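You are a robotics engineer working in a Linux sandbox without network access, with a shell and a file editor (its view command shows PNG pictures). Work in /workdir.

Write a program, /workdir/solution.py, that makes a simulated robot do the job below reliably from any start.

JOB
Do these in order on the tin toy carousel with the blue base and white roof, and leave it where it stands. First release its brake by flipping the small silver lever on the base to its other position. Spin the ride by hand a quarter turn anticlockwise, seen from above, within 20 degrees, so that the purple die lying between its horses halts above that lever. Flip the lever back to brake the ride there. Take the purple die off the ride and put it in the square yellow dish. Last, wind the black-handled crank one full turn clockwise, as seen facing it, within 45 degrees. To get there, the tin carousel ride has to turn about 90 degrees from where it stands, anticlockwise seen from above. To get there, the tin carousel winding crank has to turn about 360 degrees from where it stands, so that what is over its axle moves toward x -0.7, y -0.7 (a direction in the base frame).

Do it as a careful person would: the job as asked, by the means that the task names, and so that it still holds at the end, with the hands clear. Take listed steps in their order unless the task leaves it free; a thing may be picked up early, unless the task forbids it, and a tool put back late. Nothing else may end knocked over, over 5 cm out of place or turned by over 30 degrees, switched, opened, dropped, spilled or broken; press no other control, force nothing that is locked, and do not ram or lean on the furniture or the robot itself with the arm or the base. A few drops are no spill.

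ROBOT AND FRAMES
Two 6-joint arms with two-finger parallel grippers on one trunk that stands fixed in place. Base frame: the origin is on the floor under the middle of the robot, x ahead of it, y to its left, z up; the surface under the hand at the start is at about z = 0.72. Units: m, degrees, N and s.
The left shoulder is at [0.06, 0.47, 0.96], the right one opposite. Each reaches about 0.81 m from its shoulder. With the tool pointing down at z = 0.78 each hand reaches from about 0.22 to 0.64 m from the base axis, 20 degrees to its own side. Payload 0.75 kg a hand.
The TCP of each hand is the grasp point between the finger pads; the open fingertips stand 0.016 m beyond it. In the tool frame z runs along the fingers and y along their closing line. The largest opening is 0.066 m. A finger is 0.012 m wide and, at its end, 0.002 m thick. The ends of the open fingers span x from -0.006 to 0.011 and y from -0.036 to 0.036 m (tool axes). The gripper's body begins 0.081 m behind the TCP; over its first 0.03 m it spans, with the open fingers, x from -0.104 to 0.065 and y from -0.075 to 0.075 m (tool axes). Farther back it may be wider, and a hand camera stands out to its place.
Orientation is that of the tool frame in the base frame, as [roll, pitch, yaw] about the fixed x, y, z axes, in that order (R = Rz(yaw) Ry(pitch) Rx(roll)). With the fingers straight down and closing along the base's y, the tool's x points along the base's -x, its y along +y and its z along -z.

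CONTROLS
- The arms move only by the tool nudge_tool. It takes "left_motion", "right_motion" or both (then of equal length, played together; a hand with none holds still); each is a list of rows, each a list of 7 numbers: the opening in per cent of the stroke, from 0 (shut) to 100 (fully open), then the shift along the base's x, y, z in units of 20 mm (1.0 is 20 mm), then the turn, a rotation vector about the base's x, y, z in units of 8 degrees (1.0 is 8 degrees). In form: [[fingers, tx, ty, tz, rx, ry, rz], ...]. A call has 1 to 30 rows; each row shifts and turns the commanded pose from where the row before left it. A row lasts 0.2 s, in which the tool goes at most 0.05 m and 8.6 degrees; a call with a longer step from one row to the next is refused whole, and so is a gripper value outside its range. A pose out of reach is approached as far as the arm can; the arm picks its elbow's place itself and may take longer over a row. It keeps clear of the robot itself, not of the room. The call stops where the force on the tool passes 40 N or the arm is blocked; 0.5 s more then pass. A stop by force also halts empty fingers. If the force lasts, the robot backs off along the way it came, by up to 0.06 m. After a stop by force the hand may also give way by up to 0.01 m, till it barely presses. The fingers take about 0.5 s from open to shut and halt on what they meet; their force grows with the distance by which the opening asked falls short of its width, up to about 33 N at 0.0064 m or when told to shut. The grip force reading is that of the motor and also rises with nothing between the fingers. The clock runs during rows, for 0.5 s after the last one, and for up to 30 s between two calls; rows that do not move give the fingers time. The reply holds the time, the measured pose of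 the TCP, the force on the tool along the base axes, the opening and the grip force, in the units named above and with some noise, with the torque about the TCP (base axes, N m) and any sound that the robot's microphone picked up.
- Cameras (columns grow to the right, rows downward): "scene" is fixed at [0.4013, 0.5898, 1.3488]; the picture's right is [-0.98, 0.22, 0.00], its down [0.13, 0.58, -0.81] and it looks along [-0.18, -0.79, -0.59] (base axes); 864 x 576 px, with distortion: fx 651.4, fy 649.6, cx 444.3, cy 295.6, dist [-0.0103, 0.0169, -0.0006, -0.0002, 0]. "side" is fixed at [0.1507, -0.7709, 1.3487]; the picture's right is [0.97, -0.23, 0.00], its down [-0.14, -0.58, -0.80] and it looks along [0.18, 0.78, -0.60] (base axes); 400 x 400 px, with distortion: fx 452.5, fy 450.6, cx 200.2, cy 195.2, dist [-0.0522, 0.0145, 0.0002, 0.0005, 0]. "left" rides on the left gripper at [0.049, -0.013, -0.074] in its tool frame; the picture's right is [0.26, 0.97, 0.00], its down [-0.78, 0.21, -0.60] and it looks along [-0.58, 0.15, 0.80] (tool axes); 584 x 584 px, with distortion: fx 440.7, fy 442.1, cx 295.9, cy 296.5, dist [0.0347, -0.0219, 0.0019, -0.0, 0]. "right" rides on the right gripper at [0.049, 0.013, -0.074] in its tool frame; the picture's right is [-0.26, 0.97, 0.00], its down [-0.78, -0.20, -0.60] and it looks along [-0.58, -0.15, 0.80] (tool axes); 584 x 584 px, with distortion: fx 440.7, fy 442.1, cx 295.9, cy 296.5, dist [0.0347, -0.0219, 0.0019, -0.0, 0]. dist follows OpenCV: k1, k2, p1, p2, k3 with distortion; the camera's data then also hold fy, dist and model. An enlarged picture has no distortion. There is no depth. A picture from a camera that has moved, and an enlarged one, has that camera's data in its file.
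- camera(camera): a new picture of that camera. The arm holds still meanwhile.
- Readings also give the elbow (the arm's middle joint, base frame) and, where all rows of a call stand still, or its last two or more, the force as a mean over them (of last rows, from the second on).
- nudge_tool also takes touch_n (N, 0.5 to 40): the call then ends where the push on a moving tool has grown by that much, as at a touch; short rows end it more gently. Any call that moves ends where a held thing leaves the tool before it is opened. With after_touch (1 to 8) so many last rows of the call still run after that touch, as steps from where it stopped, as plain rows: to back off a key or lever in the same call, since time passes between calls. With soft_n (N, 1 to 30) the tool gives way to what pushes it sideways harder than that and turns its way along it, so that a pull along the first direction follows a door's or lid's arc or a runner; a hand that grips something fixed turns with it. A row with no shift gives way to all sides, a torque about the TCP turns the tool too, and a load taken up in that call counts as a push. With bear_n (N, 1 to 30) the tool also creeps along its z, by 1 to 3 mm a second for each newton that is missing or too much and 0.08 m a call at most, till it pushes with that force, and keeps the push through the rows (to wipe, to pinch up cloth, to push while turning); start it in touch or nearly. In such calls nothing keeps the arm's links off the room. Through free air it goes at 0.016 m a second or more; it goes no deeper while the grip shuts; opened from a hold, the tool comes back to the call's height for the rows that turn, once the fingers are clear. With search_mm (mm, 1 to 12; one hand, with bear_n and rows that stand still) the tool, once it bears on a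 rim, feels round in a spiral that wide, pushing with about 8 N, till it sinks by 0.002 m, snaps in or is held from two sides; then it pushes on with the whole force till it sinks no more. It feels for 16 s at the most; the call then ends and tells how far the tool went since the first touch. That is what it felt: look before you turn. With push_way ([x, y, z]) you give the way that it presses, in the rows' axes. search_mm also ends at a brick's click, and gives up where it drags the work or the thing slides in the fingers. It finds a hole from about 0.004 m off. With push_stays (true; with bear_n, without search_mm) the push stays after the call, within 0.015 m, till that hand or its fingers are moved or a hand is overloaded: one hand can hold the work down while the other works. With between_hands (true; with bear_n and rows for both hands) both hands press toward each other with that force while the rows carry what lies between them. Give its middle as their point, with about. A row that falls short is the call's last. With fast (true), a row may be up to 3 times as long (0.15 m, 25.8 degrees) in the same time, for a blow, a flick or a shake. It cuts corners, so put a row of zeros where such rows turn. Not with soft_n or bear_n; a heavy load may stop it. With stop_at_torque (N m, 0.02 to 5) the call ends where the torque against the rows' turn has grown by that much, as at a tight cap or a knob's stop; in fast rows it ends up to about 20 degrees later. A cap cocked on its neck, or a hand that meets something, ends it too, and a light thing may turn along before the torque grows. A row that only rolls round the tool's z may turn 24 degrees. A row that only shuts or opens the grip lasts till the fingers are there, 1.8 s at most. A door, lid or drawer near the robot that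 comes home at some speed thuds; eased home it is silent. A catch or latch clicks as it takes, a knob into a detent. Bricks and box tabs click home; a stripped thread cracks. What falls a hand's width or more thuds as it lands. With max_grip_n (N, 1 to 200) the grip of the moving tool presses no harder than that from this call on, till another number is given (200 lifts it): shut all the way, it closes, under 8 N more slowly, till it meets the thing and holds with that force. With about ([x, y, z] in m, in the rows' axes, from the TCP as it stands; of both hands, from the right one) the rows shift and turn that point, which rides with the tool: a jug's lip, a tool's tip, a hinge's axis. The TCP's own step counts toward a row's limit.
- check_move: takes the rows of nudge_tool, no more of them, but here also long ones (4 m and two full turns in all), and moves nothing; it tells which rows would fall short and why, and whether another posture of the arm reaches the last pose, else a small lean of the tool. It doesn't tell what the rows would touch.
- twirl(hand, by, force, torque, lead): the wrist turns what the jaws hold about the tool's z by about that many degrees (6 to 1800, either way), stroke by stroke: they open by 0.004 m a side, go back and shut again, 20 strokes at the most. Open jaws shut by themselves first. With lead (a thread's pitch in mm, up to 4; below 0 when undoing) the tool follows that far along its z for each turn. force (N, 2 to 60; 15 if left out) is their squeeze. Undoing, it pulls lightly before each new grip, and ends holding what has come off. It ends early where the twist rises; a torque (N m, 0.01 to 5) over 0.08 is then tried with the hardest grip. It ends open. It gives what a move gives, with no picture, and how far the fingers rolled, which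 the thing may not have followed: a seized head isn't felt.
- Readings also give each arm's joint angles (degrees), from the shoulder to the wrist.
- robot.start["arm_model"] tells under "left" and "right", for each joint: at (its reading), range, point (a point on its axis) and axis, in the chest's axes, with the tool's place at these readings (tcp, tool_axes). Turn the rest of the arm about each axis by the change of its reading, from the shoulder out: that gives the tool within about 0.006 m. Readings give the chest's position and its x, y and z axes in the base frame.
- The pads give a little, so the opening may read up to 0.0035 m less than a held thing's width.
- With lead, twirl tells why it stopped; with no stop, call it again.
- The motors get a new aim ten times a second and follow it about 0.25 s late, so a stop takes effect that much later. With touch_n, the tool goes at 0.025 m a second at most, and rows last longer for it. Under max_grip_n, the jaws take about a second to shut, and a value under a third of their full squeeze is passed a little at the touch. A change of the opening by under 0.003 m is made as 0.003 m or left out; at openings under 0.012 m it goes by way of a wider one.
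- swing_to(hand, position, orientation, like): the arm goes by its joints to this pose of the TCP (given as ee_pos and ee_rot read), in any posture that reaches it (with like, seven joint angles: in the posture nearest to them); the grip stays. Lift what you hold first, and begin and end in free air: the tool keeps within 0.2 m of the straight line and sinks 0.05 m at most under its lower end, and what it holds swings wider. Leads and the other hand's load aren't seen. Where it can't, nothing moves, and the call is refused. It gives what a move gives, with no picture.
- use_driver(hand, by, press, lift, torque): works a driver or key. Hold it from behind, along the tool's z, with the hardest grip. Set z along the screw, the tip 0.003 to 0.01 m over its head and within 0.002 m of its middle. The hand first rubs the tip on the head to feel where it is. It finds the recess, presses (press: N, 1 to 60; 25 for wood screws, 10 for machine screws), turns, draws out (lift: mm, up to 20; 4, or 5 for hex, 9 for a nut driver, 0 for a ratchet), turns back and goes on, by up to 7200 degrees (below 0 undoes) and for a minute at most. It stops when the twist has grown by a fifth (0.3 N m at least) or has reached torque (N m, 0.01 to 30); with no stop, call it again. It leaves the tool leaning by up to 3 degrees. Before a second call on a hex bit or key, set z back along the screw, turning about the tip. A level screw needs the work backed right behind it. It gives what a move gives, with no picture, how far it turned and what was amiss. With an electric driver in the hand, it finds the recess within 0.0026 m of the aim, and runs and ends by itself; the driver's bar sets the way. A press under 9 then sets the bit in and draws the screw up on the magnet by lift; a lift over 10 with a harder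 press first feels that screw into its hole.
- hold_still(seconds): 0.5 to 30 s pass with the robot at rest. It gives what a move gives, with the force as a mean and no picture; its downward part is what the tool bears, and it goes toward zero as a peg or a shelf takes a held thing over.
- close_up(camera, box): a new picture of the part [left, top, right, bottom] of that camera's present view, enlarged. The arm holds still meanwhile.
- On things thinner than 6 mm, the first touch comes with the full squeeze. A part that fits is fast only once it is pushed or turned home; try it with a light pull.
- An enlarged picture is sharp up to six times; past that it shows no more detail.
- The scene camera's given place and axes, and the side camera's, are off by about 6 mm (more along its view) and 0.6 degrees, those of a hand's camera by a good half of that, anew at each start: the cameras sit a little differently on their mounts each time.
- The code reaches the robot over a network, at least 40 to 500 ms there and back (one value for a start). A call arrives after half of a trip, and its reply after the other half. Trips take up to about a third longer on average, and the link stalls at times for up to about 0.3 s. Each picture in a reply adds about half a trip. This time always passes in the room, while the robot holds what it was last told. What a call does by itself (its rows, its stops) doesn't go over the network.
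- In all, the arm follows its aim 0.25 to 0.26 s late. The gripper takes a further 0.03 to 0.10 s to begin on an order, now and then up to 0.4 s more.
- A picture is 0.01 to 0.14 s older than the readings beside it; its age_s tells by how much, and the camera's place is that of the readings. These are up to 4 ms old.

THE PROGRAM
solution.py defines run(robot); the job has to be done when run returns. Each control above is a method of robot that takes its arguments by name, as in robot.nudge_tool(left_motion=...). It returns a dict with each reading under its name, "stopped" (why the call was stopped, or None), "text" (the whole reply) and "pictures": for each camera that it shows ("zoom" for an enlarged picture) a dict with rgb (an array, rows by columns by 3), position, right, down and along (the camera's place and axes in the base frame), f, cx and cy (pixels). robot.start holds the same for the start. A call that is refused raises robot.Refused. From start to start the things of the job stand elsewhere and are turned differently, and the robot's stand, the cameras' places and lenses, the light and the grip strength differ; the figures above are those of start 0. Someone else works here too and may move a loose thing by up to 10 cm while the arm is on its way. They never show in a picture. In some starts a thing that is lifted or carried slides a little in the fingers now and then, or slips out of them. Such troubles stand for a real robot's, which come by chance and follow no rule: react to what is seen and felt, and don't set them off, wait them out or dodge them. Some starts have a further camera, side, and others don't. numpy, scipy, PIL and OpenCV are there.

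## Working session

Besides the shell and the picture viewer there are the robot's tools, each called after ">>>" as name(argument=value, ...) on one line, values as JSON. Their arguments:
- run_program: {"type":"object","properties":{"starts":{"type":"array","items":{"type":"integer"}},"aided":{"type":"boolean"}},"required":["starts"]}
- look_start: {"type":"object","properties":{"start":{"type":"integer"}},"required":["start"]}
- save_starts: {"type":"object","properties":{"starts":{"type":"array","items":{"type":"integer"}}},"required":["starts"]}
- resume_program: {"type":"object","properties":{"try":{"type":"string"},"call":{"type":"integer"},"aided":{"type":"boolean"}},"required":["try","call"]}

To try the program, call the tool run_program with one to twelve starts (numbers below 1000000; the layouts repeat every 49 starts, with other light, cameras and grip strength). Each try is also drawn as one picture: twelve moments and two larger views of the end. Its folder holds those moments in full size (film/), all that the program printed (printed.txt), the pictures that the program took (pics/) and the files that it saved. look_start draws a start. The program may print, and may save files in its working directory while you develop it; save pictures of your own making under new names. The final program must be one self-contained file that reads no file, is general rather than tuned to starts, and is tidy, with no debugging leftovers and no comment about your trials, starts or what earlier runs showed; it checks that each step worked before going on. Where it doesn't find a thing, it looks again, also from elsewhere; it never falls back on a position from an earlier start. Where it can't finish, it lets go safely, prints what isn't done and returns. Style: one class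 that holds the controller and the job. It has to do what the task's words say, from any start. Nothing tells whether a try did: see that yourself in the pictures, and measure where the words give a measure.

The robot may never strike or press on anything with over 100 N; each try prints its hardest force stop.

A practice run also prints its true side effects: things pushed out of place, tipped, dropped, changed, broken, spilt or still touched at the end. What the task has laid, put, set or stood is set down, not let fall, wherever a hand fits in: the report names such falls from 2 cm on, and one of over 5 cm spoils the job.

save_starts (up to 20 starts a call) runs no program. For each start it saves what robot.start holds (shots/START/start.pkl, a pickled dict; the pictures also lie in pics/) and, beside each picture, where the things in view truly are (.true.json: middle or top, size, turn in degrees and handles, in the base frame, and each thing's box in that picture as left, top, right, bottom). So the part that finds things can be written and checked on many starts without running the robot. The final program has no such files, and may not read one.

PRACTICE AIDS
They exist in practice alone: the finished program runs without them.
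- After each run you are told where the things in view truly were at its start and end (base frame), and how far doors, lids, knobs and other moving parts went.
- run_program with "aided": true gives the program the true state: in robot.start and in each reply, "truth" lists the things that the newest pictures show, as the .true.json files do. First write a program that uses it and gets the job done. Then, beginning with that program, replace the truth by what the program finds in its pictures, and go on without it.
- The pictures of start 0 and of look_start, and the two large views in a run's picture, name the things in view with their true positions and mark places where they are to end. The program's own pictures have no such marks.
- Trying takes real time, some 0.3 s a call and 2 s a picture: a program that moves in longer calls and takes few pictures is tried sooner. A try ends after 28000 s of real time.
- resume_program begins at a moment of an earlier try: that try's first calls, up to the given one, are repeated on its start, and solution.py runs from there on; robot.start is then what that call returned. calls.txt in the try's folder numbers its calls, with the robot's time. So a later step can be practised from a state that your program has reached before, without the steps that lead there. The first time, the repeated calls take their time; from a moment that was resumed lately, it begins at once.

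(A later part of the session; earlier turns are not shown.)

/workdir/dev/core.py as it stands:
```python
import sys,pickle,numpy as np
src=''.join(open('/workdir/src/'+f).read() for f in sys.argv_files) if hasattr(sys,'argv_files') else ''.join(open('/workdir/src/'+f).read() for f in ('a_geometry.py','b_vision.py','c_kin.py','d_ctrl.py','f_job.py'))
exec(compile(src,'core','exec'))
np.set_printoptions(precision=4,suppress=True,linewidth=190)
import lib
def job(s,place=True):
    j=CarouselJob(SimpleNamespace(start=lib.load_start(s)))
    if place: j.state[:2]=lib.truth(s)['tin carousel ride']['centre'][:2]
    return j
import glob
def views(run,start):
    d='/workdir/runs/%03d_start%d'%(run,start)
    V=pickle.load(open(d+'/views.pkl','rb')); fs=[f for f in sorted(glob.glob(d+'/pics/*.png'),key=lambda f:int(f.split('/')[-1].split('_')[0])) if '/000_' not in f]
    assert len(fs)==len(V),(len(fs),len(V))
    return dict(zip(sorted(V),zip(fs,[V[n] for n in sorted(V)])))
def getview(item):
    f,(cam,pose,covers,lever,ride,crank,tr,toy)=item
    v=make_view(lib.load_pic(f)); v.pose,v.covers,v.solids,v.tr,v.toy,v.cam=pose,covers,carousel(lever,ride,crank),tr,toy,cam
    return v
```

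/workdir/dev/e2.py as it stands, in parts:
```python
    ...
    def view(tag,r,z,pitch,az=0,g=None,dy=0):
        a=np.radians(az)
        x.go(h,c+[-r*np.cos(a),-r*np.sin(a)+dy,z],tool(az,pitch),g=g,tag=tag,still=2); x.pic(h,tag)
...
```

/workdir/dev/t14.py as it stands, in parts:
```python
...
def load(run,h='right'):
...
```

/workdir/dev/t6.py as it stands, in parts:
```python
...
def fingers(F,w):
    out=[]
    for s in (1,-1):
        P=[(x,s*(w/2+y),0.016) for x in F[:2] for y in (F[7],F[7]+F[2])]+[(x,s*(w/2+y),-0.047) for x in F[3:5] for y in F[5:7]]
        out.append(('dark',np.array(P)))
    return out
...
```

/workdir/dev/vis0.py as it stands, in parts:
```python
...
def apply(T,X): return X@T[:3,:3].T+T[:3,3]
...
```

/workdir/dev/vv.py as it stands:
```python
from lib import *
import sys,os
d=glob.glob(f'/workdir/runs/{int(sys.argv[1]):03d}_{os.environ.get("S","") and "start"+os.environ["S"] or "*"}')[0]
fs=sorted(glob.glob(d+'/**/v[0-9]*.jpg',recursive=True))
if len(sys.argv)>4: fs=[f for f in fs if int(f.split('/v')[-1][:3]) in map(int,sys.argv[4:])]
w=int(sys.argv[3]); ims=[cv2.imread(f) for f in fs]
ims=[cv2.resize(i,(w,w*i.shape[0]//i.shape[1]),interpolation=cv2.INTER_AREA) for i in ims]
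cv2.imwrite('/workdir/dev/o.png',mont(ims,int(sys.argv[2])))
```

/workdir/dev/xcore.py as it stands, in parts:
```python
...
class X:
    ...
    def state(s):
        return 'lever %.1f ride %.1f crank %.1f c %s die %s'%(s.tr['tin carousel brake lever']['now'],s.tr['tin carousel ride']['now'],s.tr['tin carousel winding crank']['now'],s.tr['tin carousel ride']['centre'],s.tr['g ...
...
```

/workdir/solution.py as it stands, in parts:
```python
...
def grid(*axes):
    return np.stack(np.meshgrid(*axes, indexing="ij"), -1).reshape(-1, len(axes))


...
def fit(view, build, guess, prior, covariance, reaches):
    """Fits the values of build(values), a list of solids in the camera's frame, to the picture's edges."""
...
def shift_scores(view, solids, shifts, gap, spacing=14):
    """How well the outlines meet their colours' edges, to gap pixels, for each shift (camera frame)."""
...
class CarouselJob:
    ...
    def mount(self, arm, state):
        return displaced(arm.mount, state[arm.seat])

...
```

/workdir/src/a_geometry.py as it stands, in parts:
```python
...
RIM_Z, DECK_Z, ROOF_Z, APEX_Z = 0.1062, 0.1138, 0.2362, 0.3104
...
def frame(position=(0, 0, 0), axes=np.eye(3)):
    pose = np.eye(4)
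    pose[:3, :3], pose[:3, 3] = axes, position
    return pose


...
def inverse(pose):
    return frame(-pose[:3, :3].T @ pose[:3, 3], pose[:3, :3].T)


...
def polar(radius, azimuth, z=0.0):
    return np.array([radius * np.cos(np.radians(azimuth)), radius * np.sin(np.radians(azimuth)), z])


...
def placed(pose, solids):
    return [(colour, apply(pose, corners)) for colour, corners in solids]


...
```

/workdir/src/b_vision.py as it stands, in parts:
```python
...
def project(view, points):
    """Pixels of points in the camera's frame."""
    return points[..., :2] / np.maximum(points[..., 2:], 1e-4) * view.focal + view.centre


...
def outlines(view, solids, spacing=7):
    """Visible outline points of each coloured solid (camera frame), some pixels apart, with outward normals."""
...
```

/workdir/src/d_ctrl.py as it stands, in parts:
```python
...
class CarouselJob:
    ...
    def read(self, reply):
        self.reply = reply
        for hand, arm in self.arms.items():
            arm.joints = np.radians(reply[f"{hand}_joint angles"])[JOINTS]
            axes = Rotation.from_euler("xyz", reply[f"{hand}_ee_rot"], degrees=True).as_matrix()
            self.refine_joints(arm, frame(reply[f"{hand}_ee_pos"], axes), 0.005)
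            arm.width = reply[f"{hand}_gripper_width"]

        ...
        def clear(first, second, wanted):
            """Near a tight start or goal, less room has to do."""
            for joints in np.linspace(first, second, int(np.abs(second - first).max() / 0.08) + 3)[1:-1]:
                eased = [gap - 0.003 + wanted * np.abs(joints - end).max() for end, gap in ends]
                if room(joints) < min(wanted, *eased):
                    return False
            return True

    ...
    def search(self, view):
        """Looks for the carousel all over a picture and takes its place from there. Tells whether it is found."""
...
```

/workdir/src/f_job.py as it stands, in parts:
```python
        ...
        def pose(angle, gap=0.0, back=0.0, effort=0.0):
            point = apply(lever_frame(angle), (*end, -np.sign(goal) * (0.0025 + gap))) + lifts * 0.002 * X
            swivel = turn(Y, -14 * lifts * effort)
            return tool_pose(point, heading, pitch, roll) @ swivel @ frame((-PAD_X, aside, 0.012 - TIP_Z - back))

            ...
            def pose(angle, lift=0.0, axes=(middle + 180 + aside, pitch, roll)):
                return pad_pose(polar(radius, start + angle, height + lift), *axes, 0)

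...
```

```bash
cd /workdir/dev; sed -n 1,20p ../runs/042_start41/trace.txt | cut -c1-170; cat > t64.py <<'E'
import pickle,numpy as np,sys
np.set_printoptions(precision=4,suppress=True,linewidth=200)
run,s,a,b=map(int,sys.argv[1:5]); h=sys.argv[5]
L=pickle.load(open('/workdir/runs/%03d_start%d/log.pkl'%(run,s),'rb'))
for n in range(a,b+1):
    k,kw,r=L[n-1]
    if k=='swing_to': c='pos %s like %s'%(np.array(kw['position']),np.round(kw['like'],1))
    elif k=='nudge_tool': m=np.array(kw.get('right_motion',kw.get('left_motion'))); c='rows %d sum %s rot %s first %s'%(len(m),(m[:,1:4].sum(0)*20).round(1),(m[:,4:].sum(0)*8).round(1),(m[0,1:4]*20).round(1))
    else: c=''
    print(n,k,c,'->',r.get(h+'_ee_pos'),r.get(h+'_joint angles'),r.get(h+'_force'),[t['centre'][:2] for t in r.get('truth',[]) if t['name']=='tin carousel ride'])
E
python t64.py 42 41 14 27 left; python t64.py 42 47 15 24 left; S=41 python vv.py 42 3 420 17 22; cp o.png o1.png;  S=47 python vv.py 42 3 420 17 19; python -c "
import cv2,numpy as np
cv2.imwrite('o.png',np.hstack([cv2.imread('o1.png')[:,:840],cv2.imread('o.png')[:,:840]]))"
```

```text
STEP 0 finding the carousel
  plan l 24 0.0s [] merit 105.5 score 102.9 q [ 76.  11. 122. -74.  33. 111.]
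 look 6 l m 0.84 h 317 jump [-24.2 -11.9   7.5] 2.5 ride -0.0 crank 1 yaw -0.6 | T lev -0 ride 0.0 crank -0 c [0.57, -0.05] y 0
  parts Crank 0.69/0.01 ride 0.56/0.41 [12.2 -3.  -3.   0. ]
 look 7 l m 0.83 h 315 jump [-0.  -0.   0.2] 0.0 ride -0.1 crank 1 yaw -0.6 | T lev -0 ride 0.0 crank -0 c [0.57, -0.05] y 0
  plan r 31 0.0s [] merit 92.8 score 90.9 q [ 84.  21. 120. -87.  72.  -4.]
 look 12 r m 0.83 h 293 jump [ 9.7 -1.9  3.5] 2.7 ride -0.1 crank 0 yaw -0.9 | T lev -0 ride 0.0 crank -0 c [0.57, -0.05] y 0
  parts lever -25 [1.8  0.81] ride 0.59/0.41 [ 9.5 -2.2 -3.   0. ]
 look 13 r m 0.82 h 289 jump [-0.4 -0.1 -0.2] 0.1 ride -0.1 crank 0 yaw -1.0 | T lev -0 ride 0.0 crank -0 c [0.57, -0.05] y 0
STEP 13 releasing the brake
  plan l 24 0.0s [] merit 19.2 score 17.3 q [ 31.  31. 103.  93.  32. -29.]
  grip 14 l F [ 1.  0. -8.] w 0.0 g 24
 look 17 l m 0.99 h 148 jump [ -5.6   5.2 -10.6] 2.7 ride 0.0 crank 0 yaw -1.1 | T lev -0 ride 0.0 crank -0 c [0.57, -0.05] y 0
  glide 17 21 l err [ 1.8  2.1 -1.1] F [11. -2. -4.] w 0.0 g 24 | T lev -0 ride 0.0 crank 0 c [0.576, -0.058] y -1
 look 22 l m 0.98 h 107 jump [-3.7  4.9 -4.5] 0.6 ride -0.1 crank 0 yaw -1.5 | T lev -0 ride 0.0 crank 0 c [0.576, -0.058] y -1
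  glide 22 26 l err [-0.4 -2.7  2.3] F [10. -9.  6.] w 0.0 g 24 | T lev -0 ride 0.0 crank 0 c [0.576, -0.059] y -1
  push 27 l 6 err [-0. -2.  4.] F [ 8. -9. 17.] w 0.0 g 23 | T lev -0 ride 0.0 crank 0 c [0.576, -0.059] y -1
  push 28 l 10 err [-0. -2.  4.] F [ 14. -11.  21.] w 0.0 g 24 | T lev -0 ride 0.0 crank 0 c [0.576, -0.059] y -1
  plan r 49 0.0s [55.     29.      0.0186  0.0094] merit 7.7 score 5.6 q [ 44.  24. 129. -15. -35.  79.]
  grip 29 r F [-0.  2.  4.] w 40.0 g 0
14 nudge_tool rows 5 sum [0. 0. 0.] rot [0. 0. 0.] first [0. 0. 0.] -> [0.2779, 0.4418, 1.1071] [9.1, -24.8, 0.0, 105.3, -1.9, 100.8, 10.3] [0.7, 0.3, -8.4] [[0.57, -0.05]]
15 swing_to pos [0.3957 0.2141 1.019 ] like [ 19.6   3.6   0.  103.5  44.5  66.7  -9.3] -> [0.3922, 0.2178, 1.0131] [19.4, 3.6, 0.0, 104.3, 43.8, 67.0, -8.9] [-12.1, 5.2, -2.5] [[0.57, -0.05]]
16 swing_to pos [0.4771 0.1053 0.8549] like [ 30.   31.9   0.  102.7  90.7  32.6 -28.6] -> [0.4726, 0.1095, 0.847] [29.7, 32.3, 0.0, 103.6, 90.7, 33.1, -29.1] [-11.5, 8.6, 5.1] [[0.57, -0.05]]
17 camera  -> None None None [[0.57, -0.05]]
18 nudge_tool rows 8 sum [ 32.8 -46.1 -11.1] rot [-1.6 -1.5 -0.3] first [ 5.1 -7.1 -5.2] -> [0.5072, 0.0655, 0.8371] [32.2, 40.8, 0.0, 90.4, 88.7, 31.4, -24.0] [-20.7, 16.7, 8.8] [[0.575, -0.057]]
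19 nudge_tool rows 3 sum [ 0.4 -1.5  1.6] rot [-0.1 -0.2 -0.1] first [ 0.4 -1.5  1.6] -> [0.508, 0.0648, 0.8375] [32.2, 40.9, 0.0, 90.0, 88.2, 31.3, -23.3] [-18.7, 18.5, 8.0] [[0.576, -0.058]]
20 nudge_tool rows 3 sum [-0.6 -1.2  0.8] rot [-0.3 -0.1 -0.2] first [-0.6 -1.2  0.8] -> [0.5084, 0.0644, 0.8376] [32.2, 40.9, 0.0, 90.0, 88.5, 31.3, -23.8] [-17.7, 15.7, 9.5] [[0.576, -0.058]]
21 nudge_tool rows 3 sum [-2.3  0.6 12. ] rot [-0.4 -0.6 -0. ] first [-2.3  0.6 12. ] -> [0.5083, 0.0644, 0.8375] [32.2, 40.9, 0.0, 90.0, 88.6, 31.3, -23.8] [10.8, -2.3, -4.4] [[0.576, -0.058]]
22 camera  -> None None None [[0.576, -0.058]]
23 nudge_tool rows 3 sum [  4.7  -6.8 -15.5] rot [-0.   0.2 -0.2] first [  4.7  -6.8 -15.5] -> [0.51, 0.0541, 0.8377] [33.0, 42.1, 0.0, 88.2, 89.9, 31.4, -25.0] [-15.4, 9.3, 6.8] [[0.576, -0.059]]
24 nudge_tool rows 3 sum [-2.3  6.9 -7.7] rot [0.8 1.1 0.4] first [-2.3  6.9 -7.7] -> [0.5099, 0.0544, 0.8377] [32.9, 42.1, 0.0, 88.2, 89.8, 31.5, -24.4] [4.9, -6.0, 5.0] [[0.576, -0.059]]
25 nudge_tool rows 3 sum [ 0.3  1.4 -1.1] rot [0.2 0.  0.2] first [ 0.3  1.4 -1.1] -> [0.5099, 0.0545, 0.8377] [32.9, 42.1, 0.0, 88.2, 89.7, 31.5, -24.2] [3.6, -5.7, 5.1] [[0.576, -0.059]]
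26 nudge_tool rows 3 sum [-0.3  1.1 -1.1] rot [ 0.2 -0.2 -0.1] first [-0.3  1.1 -1.1] -> [0.5098, 0.0546, 0.8376] [32.9, 42.1, 0.0, 88.3, 89.7, 31.5, -24.6] [10.3, -8.7, 6.3] [[0.576, -0.059]]
27 nudge_tool rows 3 sum [ -6.6   5.9 -23.3] rot [1.7 1.8 0. ] first [ -6.6   5.9 -23.3] -> [0.5098, 0.0548, 0.8377] [32.9, 42.1, 0.0, 88.4, 90.3, 31.5, -25.2] [8.1, -8.8, 17.0] [[0.576, -0.059]]
15 swing_to pos [0.385  0.2328 1.0126] like [ 17.3   1.7   0.  107.1  44.7  68.1  -8.6] -> [0.3852, 0.2354, 1.0122] [17.0, 1.7, 0.0, 106.9, 44.2, 68.5, -8.6] [1.2, 0.7, 5.9] [[0.57, 0.0]]
16 swing_to pos [0.4717 0.1524 0.8547] like [ 24.6  28.5   0.  109.4  91.1  36.2 -30.5] -> [0.4719, 0.1534, 0.8539] [24.4, 28.6, 0.0, 109.3, 90.7, 36.4, -30.3] [3.1, -0.7, 6.0] [[0.57, 0.0]]
17 camera  -> None None None [[0.57, 0.0]]
18 nudge_tool rows 8 sum [ 33.2 -47.  -12. ] rot [-1.  -1.3 -0.4] first [ 9.6 -9.1  0.8] -> [0.5004, 0.1089, 0.8358] [28.0, 37.0, 0.0, 98.0, 90.6, 34.2, -26.8] [-12.4, 7.8, 6.1] [[0.57, 0.0]]
19 camera  -> None None None [[0.57, 0.0]]
20 nudge_tool rows 3 sum [ 0.7 -0.3 -4.6] rot [-0.3 -0.5  0.1] first [ 0.7 -0.3 -4.6] -> [0.5024, 0.1076, 0.8358] [28.0, 37.4, 0.0, 97.9, 92.9, 34.3, -29.2] [-10.6, 6.5, 9.3] [[0.57, 0.0]]
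21 nudge_tool rows 3 sum [-1.2  0.6 -3.8] rot [ 0.3  0.5 -0.1] first [-1.2  0.6 -3.8] -> [0.5025, 0.1076, 0.8357] [27.9, 37.5, 0.0, 97.7, 92.3, 34.4, -28.4] [-8.8, 7.1, 8.8] [[0.57, 0.0]]
22 nudge_tool rows 3 sum [-5.3  3.2 -8.4] rot [ 0.8  0.8 -0.2] first [-5.3  3.2 -8.4] -> [0.5026, 0.1076, 0.8357] [27.9, 37.5, 0.0, 97.7, 92.3, 34.4, -28.7] [7.9, -1.0, 11.3] [[0.57, 0.0]]
23 nudge_tool rows 3 sum [-1.7  0.6 -3.6] rot [0.2 0.7 0.2] first [-1.7  0.6 -3.6] -> [0.5026, 0.1076, 0.8356] [27.9, 37.5, 0.0, 97.7, 92.4, 34.4, -28.3] [4.0, -0.3, 12.5] [[0.57, 0.0]]
24 nudge_tool rows 3 sum [ -7.9   5.6 -22.8] rot [ 1.7  1.7 -0.2] first [ -7.9   5.6 -22.8] -> [0.5025, 0.1078, 0.8354] [27.9, 37.5, 0.0, 98.0, 93.8, 34.4, -29.1] [0.6, -2.7, 22.6] [[0.57, 0.0]]
```

View /workdir/dev/o.png

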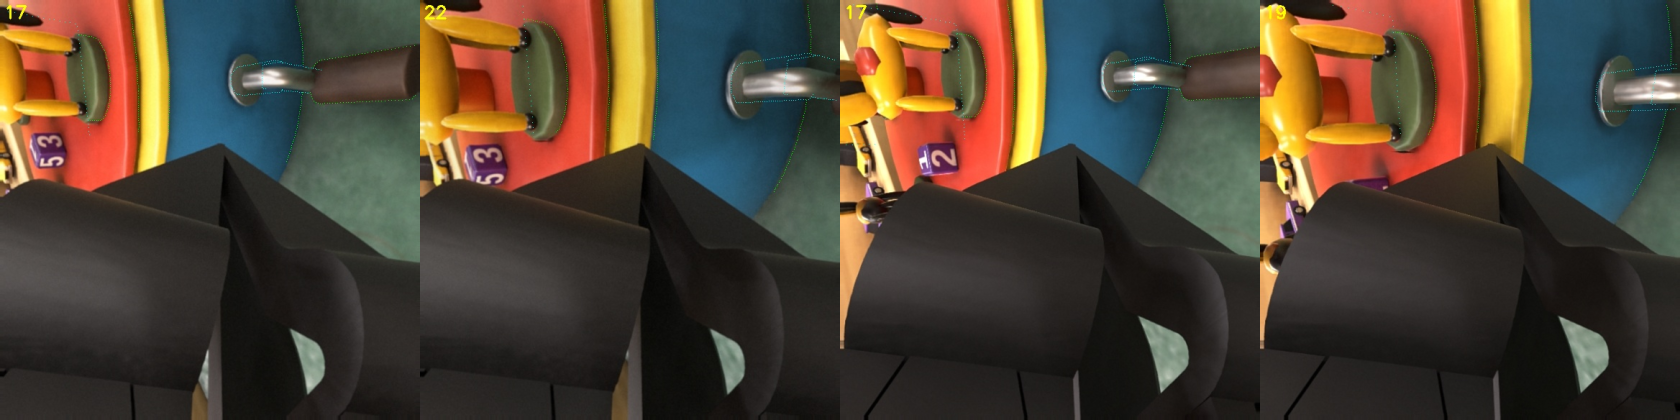

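```bash
cd /workdir/dev; cat > t65.py <<'E'
import re,glob,numpy as np
np.set_printoptions(precision=1,suppress=True,linewidth=200)
R={'l':[],'r':[]}
def vec(l): return np.array(re.search(r'(?:err|jump) \[([^\]]*)\]',l).group(1).split(),float)
for f in sorted(glob.glob('/workdir/runs/0[234][0-9]_start*/trace.txt')):
    if int(f.split('/')[-2][:3])<27: continue
    L=open(f).read().split('\n')
    for i,l in enumerate(L):
        m=re.match(r'  push \d+ ([lr]) 6 err',l)
        if m and L[i-1].startswith('  glide') and L[i-2].startswith(' look'):
            h=m.group(1); az=np.radians(125 if h=='l' else 205); u=np.array([np.cos(az),np.sin(az),0])
            k=i
            while L[k+1].startswith('  push'): k+=1
            e=vec(L[k]); j=vec(L[i-2]); g=vec(L[i-3]); j0=vec(L[i-4])
            t=[re.search(r'T lev \S+ ride (\S+)',x) for x in (L[i-4],L[k])]
            dr=float(t[1].group(1))-float(t[0].group(1)) if all(t) else np.nan
            R[h].append((f.split('/')[-2],np.array([e@u,e[2],j@u,j[2],g[2],j0@u,j0[2],dr])))
for h in R:
    A=np.array([r[1] for r in R[h]]); print(h,len(A),'cols: end r,z | jump2 r,z | hover err z | jump1 r,z | dride'); print(np.nanpercentile(A,[0,5,25,50,75,95,100],axis=0))
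    for n,v in R[h]:
        if v[1]>=6 or abs(v[7])>0.5 or abs(v[3])>3: print('  ',n,v)
E
python t65.py
```

```text
l 94 cols: end r,z | jump2 r,z | hover err z | jump1 r,z | dride
[[ -2.   -1.   -1.4  -4.5  -3.8 -10.6 -10.6  -6.2]
 [ -0.9   0.   -0.9  -1.6  -2.4  -9.5  -6.8   0. ]
 [ -0.6   0.   -0.4  -0.9  -1.8  -1.5  -4.2   0. ]
 [  0.    1.   -0.1  -0.5  -1.3  -0.2  -1.4   0. ]
 [  0.6   1.    0.2   0.   -0.6   2.8  -0.1   0. ]
 [  0.8   2.    0.8   0.2   0.3   6.9   2.8   0. ]
 [  1.4   7.    6.1   0.7   1.2  11.2   3.4   0. ]]
   042_start41 [ -1.6   4.    6.1  -4.5  -1.1   7.5 -10.6   0. ]
   042_start47 [-2.   7.  -0.6 -0.6 -2.1  3.7 -4.2 -6.2]
r 38 cols: end r,z | jump2 r,z | hover err z | jump1 r,z | dride
[[-1.3  0.  -0.9 -1.7 -2.9 -1.7 -3.4  0. ]
 [-0.9  0.  -0.6 -1.2 -2.5 -1.5 -3.2  0. ]
 [-0.5  0.  -0.3 -0.8 -2.  -0.9 -1.4  0. ]
 [ 0.   1.  -0.2 -0.5 -0.9 -0.4 -1.1  0. ]
 [ 0.   1.   0.1 -0.3 -0.  -0.2 -0.6  0. ]
 [ 1.   1.   0.5 -0.1  1.6  1.7 -0.1  0. ]
 [ 1.3  2.   0.9  0.   2.1  3.5  0.6  0. ]]
```

```bash
cd /workdir/dev; python - <<'E'
from core import *
tiles=[]
for run,s,n in ((42,47,29),(42,41,None),(42,39,29),(42,40,None)):
    V=views(run,s); n=[k for k in V if V[k][1][0]=='right'][2]
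    v=getview(V[n]); p=project(v,apply(inverse(v.pose),polar(0.122,125,RIM_Z))); h=45
    M=np.float32([[180/h,0,180-p[0]*180/h],[0,180/h,180-p[1]*180/h]])
    a=cv2.warpAffine(v.rgb[:,:,::-1],M,(360,360),flags=cv2.INTER_CUBIC); cv2.putText(a,'%d/%d'%(s,n),(2,16),0,0.6,(0,255,255))
    n=[k for k in V if V[k][1][0]=='left'][3]; v=getview(V[n]); p=np.array([315,215]); h=90
    M=np.float32([[180/h,0,180-p[0]*180/h],[0,180/h,180-p[1]*180/h]])
    b=cv2.warpAffine(v.rgb[:,:,::-1],M,(360,360),flags=cv2.INTER_CUBIC); print(s,v.pose[:3,3])
    tiles.append(np.vstack([a,b]))
cv2.imwrite('o.png',np.hstack(tiles))
E
```

```text
47 [-0.1294  0.1432  0.1719]
41 [-0.1304  0.1493  0.1654]
39 [-0.1327  0.1482  0.1735]
40 [-0.1361  0.1523  0.1767]
```

View /workdir/dev/o.png

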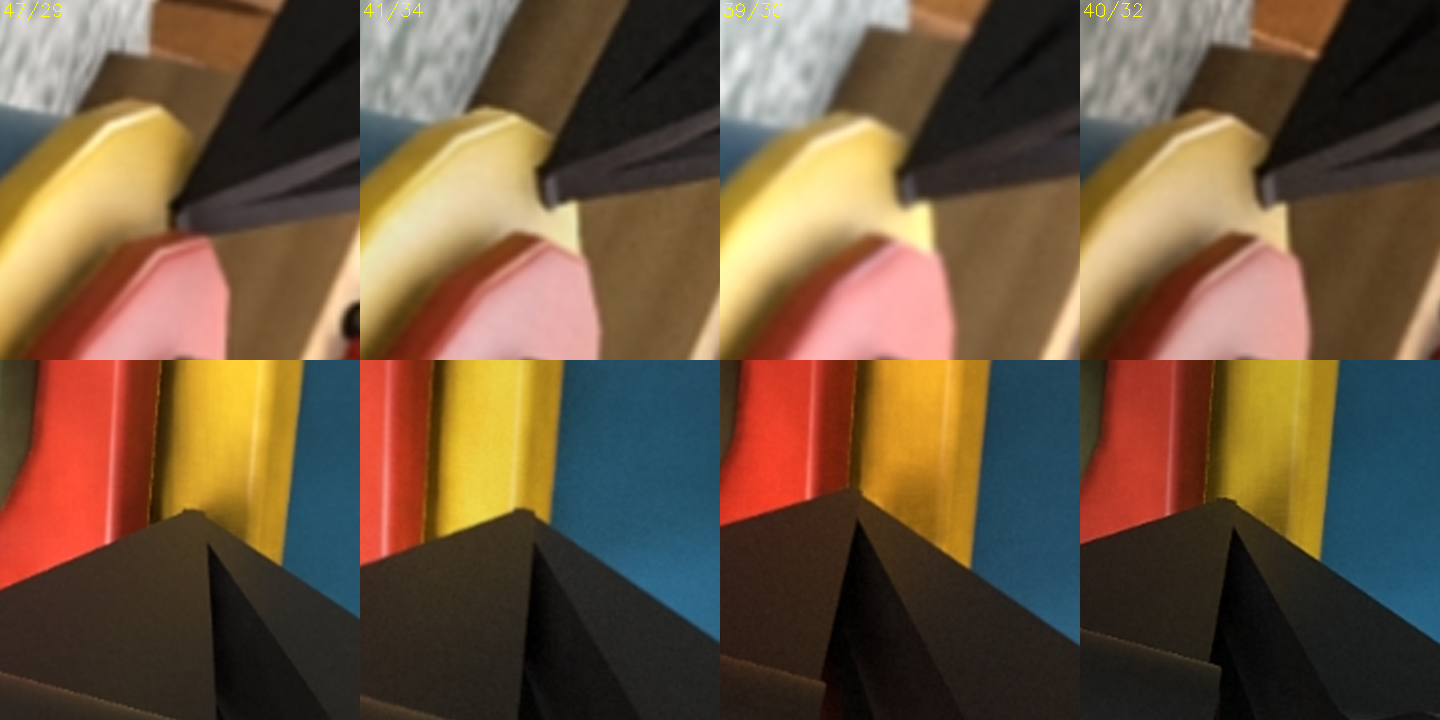

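>>> save_starts(starts=[39,40,41,42,43,44,45,46,47,48])

```text
shots/39: start.pkl, pics/000_scene.true.json, pics/000_right.true.json, pics/000_left.true.json, pics/000_side.true.json
shots/40: start.pkl, pics/000_scene.true.json, pics/000_right.true.json, pics/000_left.true.json, pics/000_side.true.json
shots/41: start.pkl, pics/000_scene.true.json, pics/000_right.true.json, pics/000_left.true.json, pics/000_side.true.json
shots/42: start.pkl, pics/000_scene.true.json, pics/000_right.true.json, pics/000_left.true.json, pics/000_side.true.json
shots/43: start.pkl, pics/000_scene.true.json, pics/000_right.true.json, pics/000_left.true.json, pics/000_side.true.json
shots/44: start.pkl, pics/000_scene.true.json, pics/000_right.true.json, pics/000_left.true.json, pics/000_side.true.json
shots/45: start.pkl, pics/000_scene.true.json, pics/000_right.true.json, pics/000_left.true.json, pics/000_side.true.json
shots/46: start.pkl, pics/000_scene.true.json, pics/000_right.true.json, pics/000_left.true.json, pics/000_side.true.json
shots/47: start.pkl, pics/000_scene.true.json, pics/000_right.true.json, pics/000_left.true.json, pics/000_side.true.json
shots/48: start.pkl, pics/000_scene.true.json, pics/000_right.true.json, pics/000_left.true.json, pics/000_side.true.json
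```

```bash
cd /workdir/dev; cat > t66.py <<'E'
from core import *
import core
F=fit; got=[]
def spy(*a): r=F(*a); got.append(r); return r
core.fit=spy
tiles=[]
for s in range(49):
    got.clear(); j=job(s,False)
    if s>=39 or min(g.match for g in got)<0.6: print(s,*['| m %.2f h %3d %s'%(g.match,g.hits,(g.values*1e3).round(1)) for g in got])
    if s in (41,46,47):
        v=j.left.view; im=v.rgb[:,:,::-1].copy()
        for e in outlines(v,placed(inverse(frame(got[0].values)@j.left.mount),fingers(j.left.width)),3):
            for u in e.pixels.round().astype(int): im[u[1],u[0]]=(0,255,0)
        tiles.append(im)
cv2.imwrite('o.png',np.hstack(tiles))
E
python t66.py
```

```text
39 | m 0.95 h  88 [-2.1  4.3 -0.3] | m 0.97 h  99 [ 5.6  2.9 -2.5]
40 | m 0.81 h  92 [ 0.6  1.5 -6.4] | m 0.92 h  87 [ 1.8 -2.  -1.1]
41 | m 0.87 h  71 [-4.9  3.2  9.2] | m 1.00 h  94 [-1.4 -0.9 -0.2]
42 | m 0.97 h  86 [-0.3  3.2  3.9] | m 0.97 h  89 [-4.7  0.7  3.1]
43 | m 1.00 h  90 [-0.2  1.7  3.3] | m 0.98 h  95 [-3.1 -0.3 -1.8]
44 | m 1.00 h 100 [ 0.4 -0.2 -3.4] | m 0.97 h  87 [-2.7 -2.1  3.5]
45 | m 0.99 h  94 [ 0.1 -0.1  0.5] | m 1.00 h  93 [-1.6  0.4  2.2]
46 | m 0.80 h  72 [0.3 3.  2.9] | m 0.94 h  94 [ 2.7 -4.2 -5.2]
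47 | m 0.89 h  77 [-4.4 -0.   6.4] | m 0.94 h  87 [-3.5 -2.7  0.3]
48 | m 0.98 h  95 [-3.3 -2.   0.2] | m 1.00 h  97 [-1.8 -0.6 -2.4]
```

View /workdir/dev/o.png

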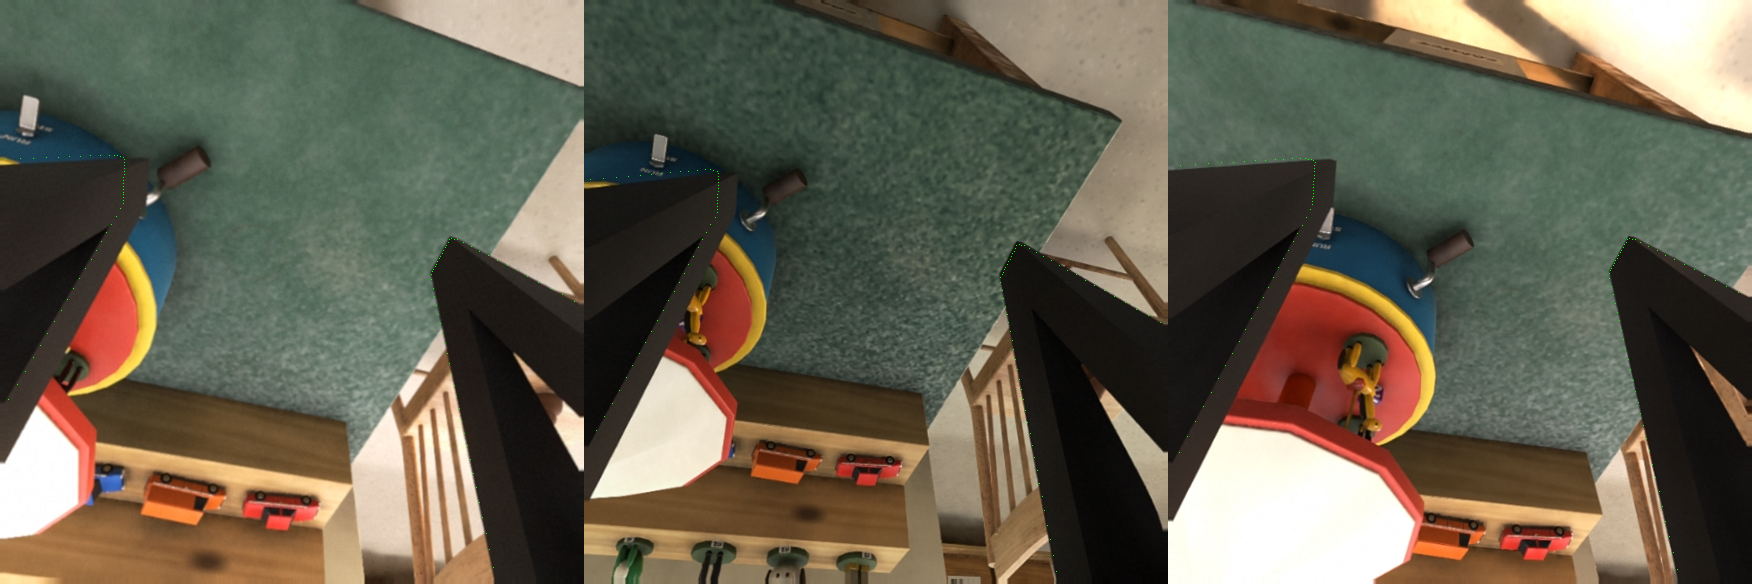

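```bash
cd /workdir/dev; cmp ../solution.py ../bak/final_v2.py && echo same; cat > t67.py <<'E'
from core import *
from multiprocessing import Pool
def one(s):
    j=job(s,False); out=[]
    for arm in j.arms.values():
        def build(seat): return placed(inverse(frame(seat) @ arm.mount), fingers(arm.width))
        span=np.linspace(-0.009,0.009,13); res=[]
        for z in span[::2]:
            seats=grid(span,span,[z])
            g=seats[np.argmax(shift_scores(arm.view, build(np.zeros(3)), -seats @ arm.mount[:3, :3], 5))]
            res.append(fit(arm.view, build, g, np.zeros(3), 0.004 ** 2 * np.eye(3), (12, 8, 5)))
        old=j.state[arm.seat][:3]; b=max(res,key=lambda r:r.hits*r.match)
        others=[r for r in res if np.linalg.norm(r.values-b.values)>0.002]
        o=max(others,key=lambda r:r.hits*r.match) if others else None
        out.append('%2d %s old %s best %s m%.2f h%d d%.1f | %s'%(s,arm.hand[0],(old*1e3).round(1),(b.values*1e3).round(1),b.match,b.hits,1e3*np.linalg.norm(old-b.values),'' if o is None else 'm%.2f h%d %s'%(o.match,o.hits,((o.values-b.values)*1e3).round(1))))
    return out
with Pool(2) as p:
    for L in p.map(one,range(49)):
        for l in L: print(l)
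E
OMP_NUM_THREADS=1 python t67.py > t67.txt; grep -v "d0\.[0-4]" t67.txt; echo; grep "| m0.[789]" t67.txt | grep "d0\.[0-4]" | cut -c1-130
```

```text
same
10 l old [0.2 0.4 4.3] best [ 2.3 -1.8 -0.4] m0.80 h78 d5.6 | m0.79 h71 [-2.1  2.2  4.7]
12 l old [0.1 3.3 3.4] best [ 2.6  0.9 -1.4] m0.76 h74 d5.9 | m0.74 h67 [-2.5  2.4  4.8]
41 l old [-4.9  3.2  9.2] best [-2.7  0.5  3.2] m0.84 h77 d6.9 | m0.87 h71 [-2.2  2.7  6. ]
46 l old [0.3 3.  2.9] best [ 2.7  0.5 -3. ] m0.95 h94 d6.8 | m0.80 h72 [-2.4  2.4  5.9]
47 l old [-4.4 -0.   6.4] best [-2.6 -2.5  0.5] m0.93 h90 d6.6 | m0.89 h77 [-1.8  2.5  5.8]

 1 l old [ 1.2 -0.2 -6. ] best [ 1.2 -0.2 -6. ] m0.91 h100 d0.0 | m0.88 h82 [-2.2  2.4  6.3]
 1 r old [-0.9  0.9  2.4] best [-0.9  0.9  2.4] m0.99 h93 d0.0 | m0.71 h61 [-2.2 -2.4  4.7]
 2 l old [ 1.8  2.9 -5. ] best [ 1.8  2.9 -5. ] m1.00 h100 d0.0 | m0.90 h80 [-2.4  2.3  6.2]
 2 r old [ 1.  -1.5 -1.1] best [ 1.  -1.5 -1.1] m1.00 h95 d0.0 | m0.74 h66 [-2.3 -2.4  5.3]
 3 l old [-1.4 -0.6 -2.7] best [-1.4 -0.6 -2.7] m0.98 h97 d0.0 | m0.75 h68 [-2.3  2.5  5.1]
 3 r old [-1.1 -2.5 -0.6] best [-1.1 -2.5 -0.6] m0.83 h78 d0.0 | m0.70 h59 [-4.6  2.2  8.6]
 5 r old [ 0.5  4.3 -2.2] best [ 0.5  4.3 -2.2] m0.97 h100 d0.0 | m0.89 h84 [-1.8 -2.3  5.4]
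 6 l old [ 1.2  1.6 -0.3] best [ 1.2  1.6 -0.3] m1.00 h94 d0.0 | m0.75 h64 [-4.1 -2.   9.6]
 8 r old [ 1.3 -0.4  1.5] best [ 1.3 -0.4  1.5] m0.99 h92 d0.0 | m0.70 h59 [-2.3 -2.3  5. ]
11 l old [ 1.3 -1.8 -5.2] best [ 1.3 -1.8 -5.2] m0.93 h97 d0.0 | m0.84 h78 [-2.2  2.3  5.4]
11 r old [ 1.6  0.3 -1. ] best [ 1.6  0.3 -1. ] m0.80 h78 d0.0 | m0.77 h68 [-2.3 -2.4  5.8]
12 r old [ 2.2 -3.9 -1.1] best [ 2.2 -3.9 -1.1] m0.98 h91 d0.0 | m0.73 h62 [-4.2  2.1  8.6]
13 l old [1.2 0.7 2.3] best [1.2 0.7 2.3] m0.92 h85 d0.0 | m0.75 h63 [-2.3  2.4  5.2]
13 r old [-4.2 -2.4  0.8] best [-4.2 -2.4  0.8] m0.97 h88 d0.0 | m0.72 h58 [-3.9  2.2  9.5]
15 l old [ 3.6 -0.4 -5.6] best [ 3.6 -0.4 -5.6] m1.00 h103 d0.0 | m0.76 h71 [-2.4  2.3  5. ]
15 r old [ 4.3  0.3 -4.4] best [ 4.3  0.3 -4.4] m0.99 h100 d0.0 | m0.88 h81 [-2.2 -2.2  5.7]
16 l old [3.3 3.4 0.1] best [3.3 3.4 0.1] m0.91 h86 d0.0 | m0.74 h63 [-2.5  2.2  5.1]
16 r old [-2.4 -2.1 -0.6] best [-2.4 -2.1 -0.6] m1.00 h94 d0.0 | m0.85 h71 [-2.3 -2.5  6.4]
17 r old [-1.1 -1.2 -3.2] best [-1.1 -1.2 -3.2] m1.00 h98 d0.0 | m0.72 h66 [-0.7 -0.8  2.4]
18 r old [ 8.1 -2.  -2.4] best [ 8.1 -2.  -2.4] m0.97 h96 d0.0 | m0.74 h66 [-2.5 -2.1  5. ]
19 l old [ 3.1 -2.5 -0.8] best [ 3.1 -2.5 -0.8] m1.00 h100 d0.0 | m0.75 h69 [-2.3  2.3  4.2]
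19 r old [-1.   2.2 -1.1] best [-1.   2.2 -1.1] m1.00 h98 d0.0 | m0.79 h68 [-4.4  1.8 11. ]
21 r old [-4.8  2.1 -5.7] best [-4.8  2.1 -5.7] m0.97 h100 d0.0 | m0.89 h83 [-1.8 -2.4  5.7]
22 l old [ 1.9 -0.8 -3.2] best [ 1.9 -0.8 -3.2] m1.00 h101 d0.0 | m0.77 h70 [-2.2  2.3  5.5]
23 l old [ 3.8  3.1 -4.4] best [ 3.8  3.1 -4.4] m0.99 h99 d0.0 | m0.75 h66 [-2.7  2.4  5.6]
24 l old [ 2.3 -2.9 -3.5] best [ 2.3 -2.9 -3.5] m0.99 h103 d0.0 | m0.84 h79 [-2.1  2.2  5.2]
24 r old [-0.1  4.4  0.3] best [-0.1  4.4  0.3] m0.99 h99 d0.0 | m0.76 h69 [-1.7 -2.2  5.6]
25 l old [-1.5  1.4  1.1] best [-1.5  1.4  1.1] m0.99 h92 d0.0 | m0.77 h65 [-2.4  2.6  5.8]
25 r old [-5.1 -2.9  0.7] best [-5.1 -2.9  0.7] m0.99 h91 d0.0 | m0.76 h62 [-2.3 -2.6  5.8]
26 l old [ 4.8 -5.7 -4.1] best [ 4.8 -5.7 -4.1] m0.87 h93 d0.0 | m0.90 h88 [-1.7  2.   5.1]
27 l old [ 2.7 -1.3  1.2] best [ 2.7 -1.3  1.2] m1.00 h95 d0.0 | m0.75 h66 [-2.2  2.3  4.7]
28 l old [ 0.2  3.5 -0.8] best [ 0.2  3.5 -0.8] m1.00 h93 d0.0 | m0.84 h70 [-2.4  2.4  6. ]
30 l old [-2.2 -1.   0.7] best [-2.2 -1.   0.7] m0.94 h89 d0.0 | m0.88 h76 [-2.1  2.6  5.9]
30 r old [ 0.3 -3.7 -1.2] best [ 0.3 -3.7 -1.2] m0.89 h84 d0.0 | m0.80 h69 [-2.3 -2.2  5.6]
31 r old [ 1.7 -1.2 -4. ] best [ 1.7 -1.2 -4. ] m0.91 h91 d0.0 | m0.84 h75 [-2.2 -2.2  5.8]
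33 l old [-3.3  3.   2.4] best [-3.3  3.   2.4] m1.00 h90 d0.0 | m0.81 h65 [-2.4  2.6  6. ]
33 r old [-3.6  0.7  3.4] best [-3.6  0.7  3.4] m0.99 h92 d0.0 | m0.88 h73 [-2.  -2.5  5.5]
35 l old [ 1.7  3.  -2.3] best [ 1.7  3.  -2.3] m0.98 h94 d0.0 | m0.82 h71 [-2.5  2.5  6.1]
35 r old [-0.1  2.5 -3.4] best [-0.1  2.5 -3.4] m1.00 h102 d0.0 | m0.79 h70 [-4.6  1.8 11.2]
36 r old [ 9.6  0.3 -3.5] best [ 9.6  0.3 -3.5] m0.99 h100 d0.0 | m0.76 h69 [-2.5 -2.2  4.3]
37 l old [-2.  -0.8  0.9] best [-2.  -0.8  0.9] m0.89 h85 d0.0 | m0.75 h64 [-2.3  2.5  5.3]
37 r old [ 0.6  2.9 -3.5] best [ 0.6  2.9 -3.5] m0.94 h97 d0.0 | m0.72 h65 [-4.5  1.7 10.8]
38 l old [-1.9 -0.4 -0.4] best [-1.9 -0.4 -0.4] m0.93 h91 d0.0 | m0.90 h77 [-2.   2.4  6.1]
38 r old [ 1.1 -0.7 -4.9] best [ 1.1 -0.7 -4.9] m0.99 h100 d0.0 | m0.76 h68 [-4.2  1.9 10. ]
39 l old [-2.1  4.3 -0.3] best [-2.1  4.3 -0.3] m0.95 h88 d0.0 | m0.70 h57 [-4.  -2.4  9.5]
39 r old [ 5.6  2.9 -2.5] best [ 5.6  2.9 -2.5] m0.97 h99 d0.0 | m0.88 h83 [-1.8 -2.   5.1]
40 l old [ 0.6  1.5 -6.4] best [ 0.6  1.5 -6.4] m0.81 h92 d0.0 | m0.77 h72 [-2.4  2.3  5.7]
40 r old [ 1.8 -2.  -1.1] best [ 1.8 -2.  -1.1] m0.92 h87 d0.0 | m0.71 h62 [-2.5 -2.4  5.2]
41 r old [-1.4 -0.9 -0.2] best [-1.4 -0.9 -0.2] m1.00 h94 d0.0 | m0.76 h64 [-4.5  2.1 10. ]
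42 r old [-4.7  0.7  3.1] best [-4.7  0.7  3.1] m0.97 h90 d0.0 | m0.87 h71 [-2.  -2.5  5.8]
43 r old [-3.1 -0.3 -1.8] best [-3.1 -0.3 -1.8] m0.98 h95 d0.0 | m0.85 h74 [-2.2 -2.5  6. ]
46 r old [ 2.7 -4.2 -5.2] best [ 2.7 -4.2 -5.2] m0.95 h95 d0.0 | m0.71 h64 [-4.5  2.3  8.2]
48 l old [-3.3 -2.   0.2] best [-3.3 -2.   0.2] m0.98 h95 d0.0 | m0.73 h65 [-2.2  2.6  5. ]
48 r old [-1.8 -0.6 -2.4] best [-1.8 -0.6 -2.4] m1.00 h97 d0.0 | m0.73 h63 [-4.2  2.  10.5]
```

```bash
cd /workdir/dev; cat > t68.py <<'E'
from core import *
from multiprocessing import Pool
import re
REF={(int(l[:2]),l[3]):np.array(re.search(r'best \[([^\]]*)\]',l).group(1).split(),float)/1e3 for l in open('t67.txt')}
VAR=[(1.6,1.5,1),(1.6,0.7,0.7),(1.9,1,1),(2.1,1,1),(2.3,1,1)]
def one(s):
    j=job(s,False); out=[]
    for arm in j.arms.values():
        sm=cv2.GaussianBlur(arm.view.rgb.astype(np.float32),(0,0),0.8); top,low=sm.max(2)+15,sm.min(2); row=[]
        def build(seat): return placed(inverse(frame(seat) @ arm.mount), fingers(arm.width))
        for off,cap,sc in VAR:
            arm.view.maps['dark']=np.clip(off - np.log(top / 35) - 2.5 * (top - 15 - low) / top, 0, cap)/sc
            span=np.linspace(-0.009,0.009,13); res=[]
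            for z in span[::2]:
                seats=grid(span,span,[z])
                g=seats[np.argmax(shift_scores(arm.view, build(np.zeros(3)), -seats @ arm.mount[:3, :3], 5))]
                res.append(fit(arm.view, build, g, np.zeros(3), 0.004 ** 2 * np.eye(3), (12, 8, 5)))
            ref=REF[s,arm.hand[0]]
            good=[r for r in res if np.linalg.norm(r.values-ref)<0.002]; bad=[r for r in res if np.linalg.norm(r.values-ref)>=0.002]
            g=max(good,key=lambda r:r.hits) if good else None
            row.append((g.hits if g else 0,max([r.hits for r in bad]+[0]),*((g.values-ref)*1e3 if g else [np.nan]*3)))
        out.append(row)
    return out
with Pool(2) as p: A=np.array(sum(p.map(one,range(49)),[]))
for k,v in enumerate(VAR):
    m=A[:,k,0]-A[:,k,1]; o=np.argsort(m)[:6]
    print(v,'hits',np.percentile(A[:,k,0],[0,10,50]),'margin',m[o],[(i//2,i%2) for i in o.tolist()],'bias',np.nanmean(A[:,k,2:],0).round(2),np.nanstd(A[:,k,2:],0).round(2))
E
OMP_NUM_THREADS=1 python t68.py
```

```text
(1.6, 1.5, 1) hits [60.  83.4 92.5] margin [ 0.  5.  6.  7.  7. 10.] [(27, 1), (26, 0), (41, 0), (12, 0), (10, 0), (11, 1)] bias [ 0. -0.  0.] [0.03 0.03 0.03]
(1.6, 0.7, 0.7) hits [70. 83. 92.] margin [-12.  17.  21.  22.  22.  25.] [(27, 1), (12, 0), (34, 0), (7, 1), (42, 0), (41, 0)] bias [ 0.05  0.   -0.35] [0.06 0.04 0.21]
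(1.9, 1, 1) hits [ 0. 80. 91.] margin [-88.  20.  22.  25.  28.  29.] [(27, 1), (34, 0), (7, 1), (0, 0), (26, 0), (12, 0)] bias [ 0.11  0.01 -0.54] [0.06 0.05 0.21]
(2.1, 1, 1) hits [ 0.  62.7 85. ] margin [-90.  13.  18.  20.  24.  25.] [(27, 1), (36, 1), (34, 0), (0, 0), (44, 1), (31, 0)] bias [ 0.17  0.02 -0.77] [0.1  0.07 0.35]
(2.3, 1, 1) hits [ 0.  45.1 69. ] margin [-90. -32.   2.   3.   6.  10.] [(27, 1), (7, 0), (0, 0), (34, 0), (44, 0), (32, 1)] bias [ 0.24  0.03 -0.91] [0.13 0.1  0.54]
```

>>> save_starts(starts=[500,501,502,503,504,505,506,507,508,509,510,511,512,513,514,515,516,517,518,519])

```text
shots/500: start.pkl, pics/000_scene.true.json, pics/000_right.true.json, pics/000_left.true.json, pics/000_side.true.json
shots/501: start.pkl, pics/000_scene.true.json, pics/000_right.true.json, pics/000_left.true.json, pics/000_side.true.json
shots/502: start.pkl, pics/000_scene.true.json, pics/000_right.true.json, pics/000_left.true.json, pics/000_side.true.json
shots/503: start.pkl, pics/000_scene.true.json, pics/000_right.true.json, pics/000_left.true.json, pics/000_side.true.json
shots/504: start.pkl, pics/000_scene.true.json, pics/000_right.true.json, pics/000_left.true.json, pics/000_side.true.json
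shots/505: start.pkl, pics/000_scene.true.json, pics/000_right.true.json, pics/000_left.true.json, pics/000_side.true.json
shots/506: start.pkl, pics/000_scene.true.json, pics/000_right.true.json, pics/000_left.true.json, pics/000_side.true.json
shots/507: start.pkl, pics/000_scene.true.json, pics/000_right.true.json, pics/000_left.true.json, pics/000_side.true.json
shots/508: start.pkl, pics/000_scene.true.json, pics/000_right.true.json, pics/000_left.true.json, pics/000_side.true.json
shots/509: start.pkl, pics/000_scene.true.json, pics/000_right.true.json, pics/000_left.true.json, pics/000_side.true.json
shots/510: start.pkl, pics/000_scene.true.json, pics/000_right.true.json, pics/000_left.true.json, pics/000_side.true.json
shots/511: start.pkl, pics/000_scene.true.json, pics/000_right.true.json, pics/000_left.true.json, pics/000_side.true.json
shots/512: start.pkl, pics/000_scene.true.json, pics/000_right.true.json, pics/000_left.true.json, pics/000_side.true.json
shots/513: start.pkl, pics/000_scene.true.json, pics/000_right.true.json, pics/000_left.true.json, pics/000_side.true.json
shots/514: start.pkl, pics/000_scene.true.json, pics/000_right.true.json, pics/000_left.true.json, pics/000_side.true.json
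shots/515: start.pkl, pics/000_scene.true.json, pics/000_right.true.json, pics/000_left.true.json, pics/000_side.true.json
shots/516: start.pkl, pics/000_scene.true.json, pics/000_right.true.json, pics/000_left.true.json, pics/000_side.true.json
shots/517: start.pkl, pics/000_scene.true.json, pics/000_right.true.json, pics/000_left.true.json, pics/000_side.true.json
shots/518: start.pkl, pics/000_scene.true.json, pics/000_right.true.json, pics/000_left.true.json, pics/000_side.true.json
shots/519: start.pkl, pics/000_scene.true.json, pics/000_right.true.json, pics/000_left.true.json, pics/000_side.true.json
```

>>> save_starts(starts=[520,521,522,523,524,525,526,527,528,529,530,531,532,533,534,535,536,537,538,539])

```text
shots/520: start.pkl, pics/000_scene.true.json, pics/000_right.true.json, pics/000_left.true.json, pics/000_side.true.json
shots/521: start.pkl, pics/000_scene.true.json, pics/000_right.true.json, pics/000_left.true.json, pics/000_side.true.json
shots/522: start.pkl, pics/000_scene.true.json, pics/000_right.true.json, pics/000_left.true.json, pics/000_side.true.json
shots/523: start.pkl, pics/000_scene.true.json, pics/000_right.true.json, pics/000_left.true.json, pics/000_side.true.json
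shots/524: start.pkl, pics/000_scene.true.json, pics/000_right.true.json, pics/000_left.true.json, pics/000_side.true.json
shots/525: start.pkl, pics/000_scene.true.json, pics/000_right.true.json, pics/000_left.true.json, pics/000_side.true.json
shots/526: start.pkl, pics/000_scene.true.json, pics/000_right.true.json, pics/000_left.true.json, pics/000_side.true.json
shots/527: start.pkl, pics/000_scene.true.json, pics/000_right.true.json, pics/000_left.true.json, pics/000_side.true.json
shots/528: start.pkl, pics/000_scene.true.json, pics/000_right.true.json, pics/000_left.true.json, pics/000_side.true.json
shots/529: start.pkl, pics/000_scene.true.json, pics/000_right.true.json, pics/000_left.true.json, pics/000_side.true.json
shots/530: start.pkl, pics/000_scene.true.json, pics/000_right.true.json, pics/000_left.true.json, pics/000_side.true.json
shots/531: start.pkl, pics/000_scene.true.json, pics/000_right.true.json, pics/000_left.true.json, pics/000_side.true.json
shots/532: start.pkl, pics/000_scene.true.json, pics/000_right.true.json, pics/000_left.true.json, pics/000_side.true.json
shots/533: start.pkl, pics/000_scene.true.json, pics/000_right.true.json, pics/000_left.true.json, pics/000_side.true.json
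shots/534: start.pkl, pics/000_scene.true.json, pics/000_right.true.json, pics/000_left.true.json, pics/000_side.true.json
shots/535: start.pkl, pics/000_scene.true.json, pics/000_right.true.json, pics/000_left.true.json, pics/000_side.true.json
shots/536: start.pkl, pics/000_scene.true.json, pics/000_right.true.json, pics/000_left.true.json, pics/000_side.true.json
shots/537: start.pkl, pics/000_scene.true.json, pics/000_right.true.json, pics/000_left.true.json, pics/000_side.true.json
shots/538: start.pkl, pics/000_scene.true.json, pics/000_right.true.json, pics/000_left.true.json, pics/000_side.true.json
shots/539: start.pkl, pics/000_scene.true.json, pics/000_right.true.json, pics/000_left.true.json, pics/000_side.true.json
```

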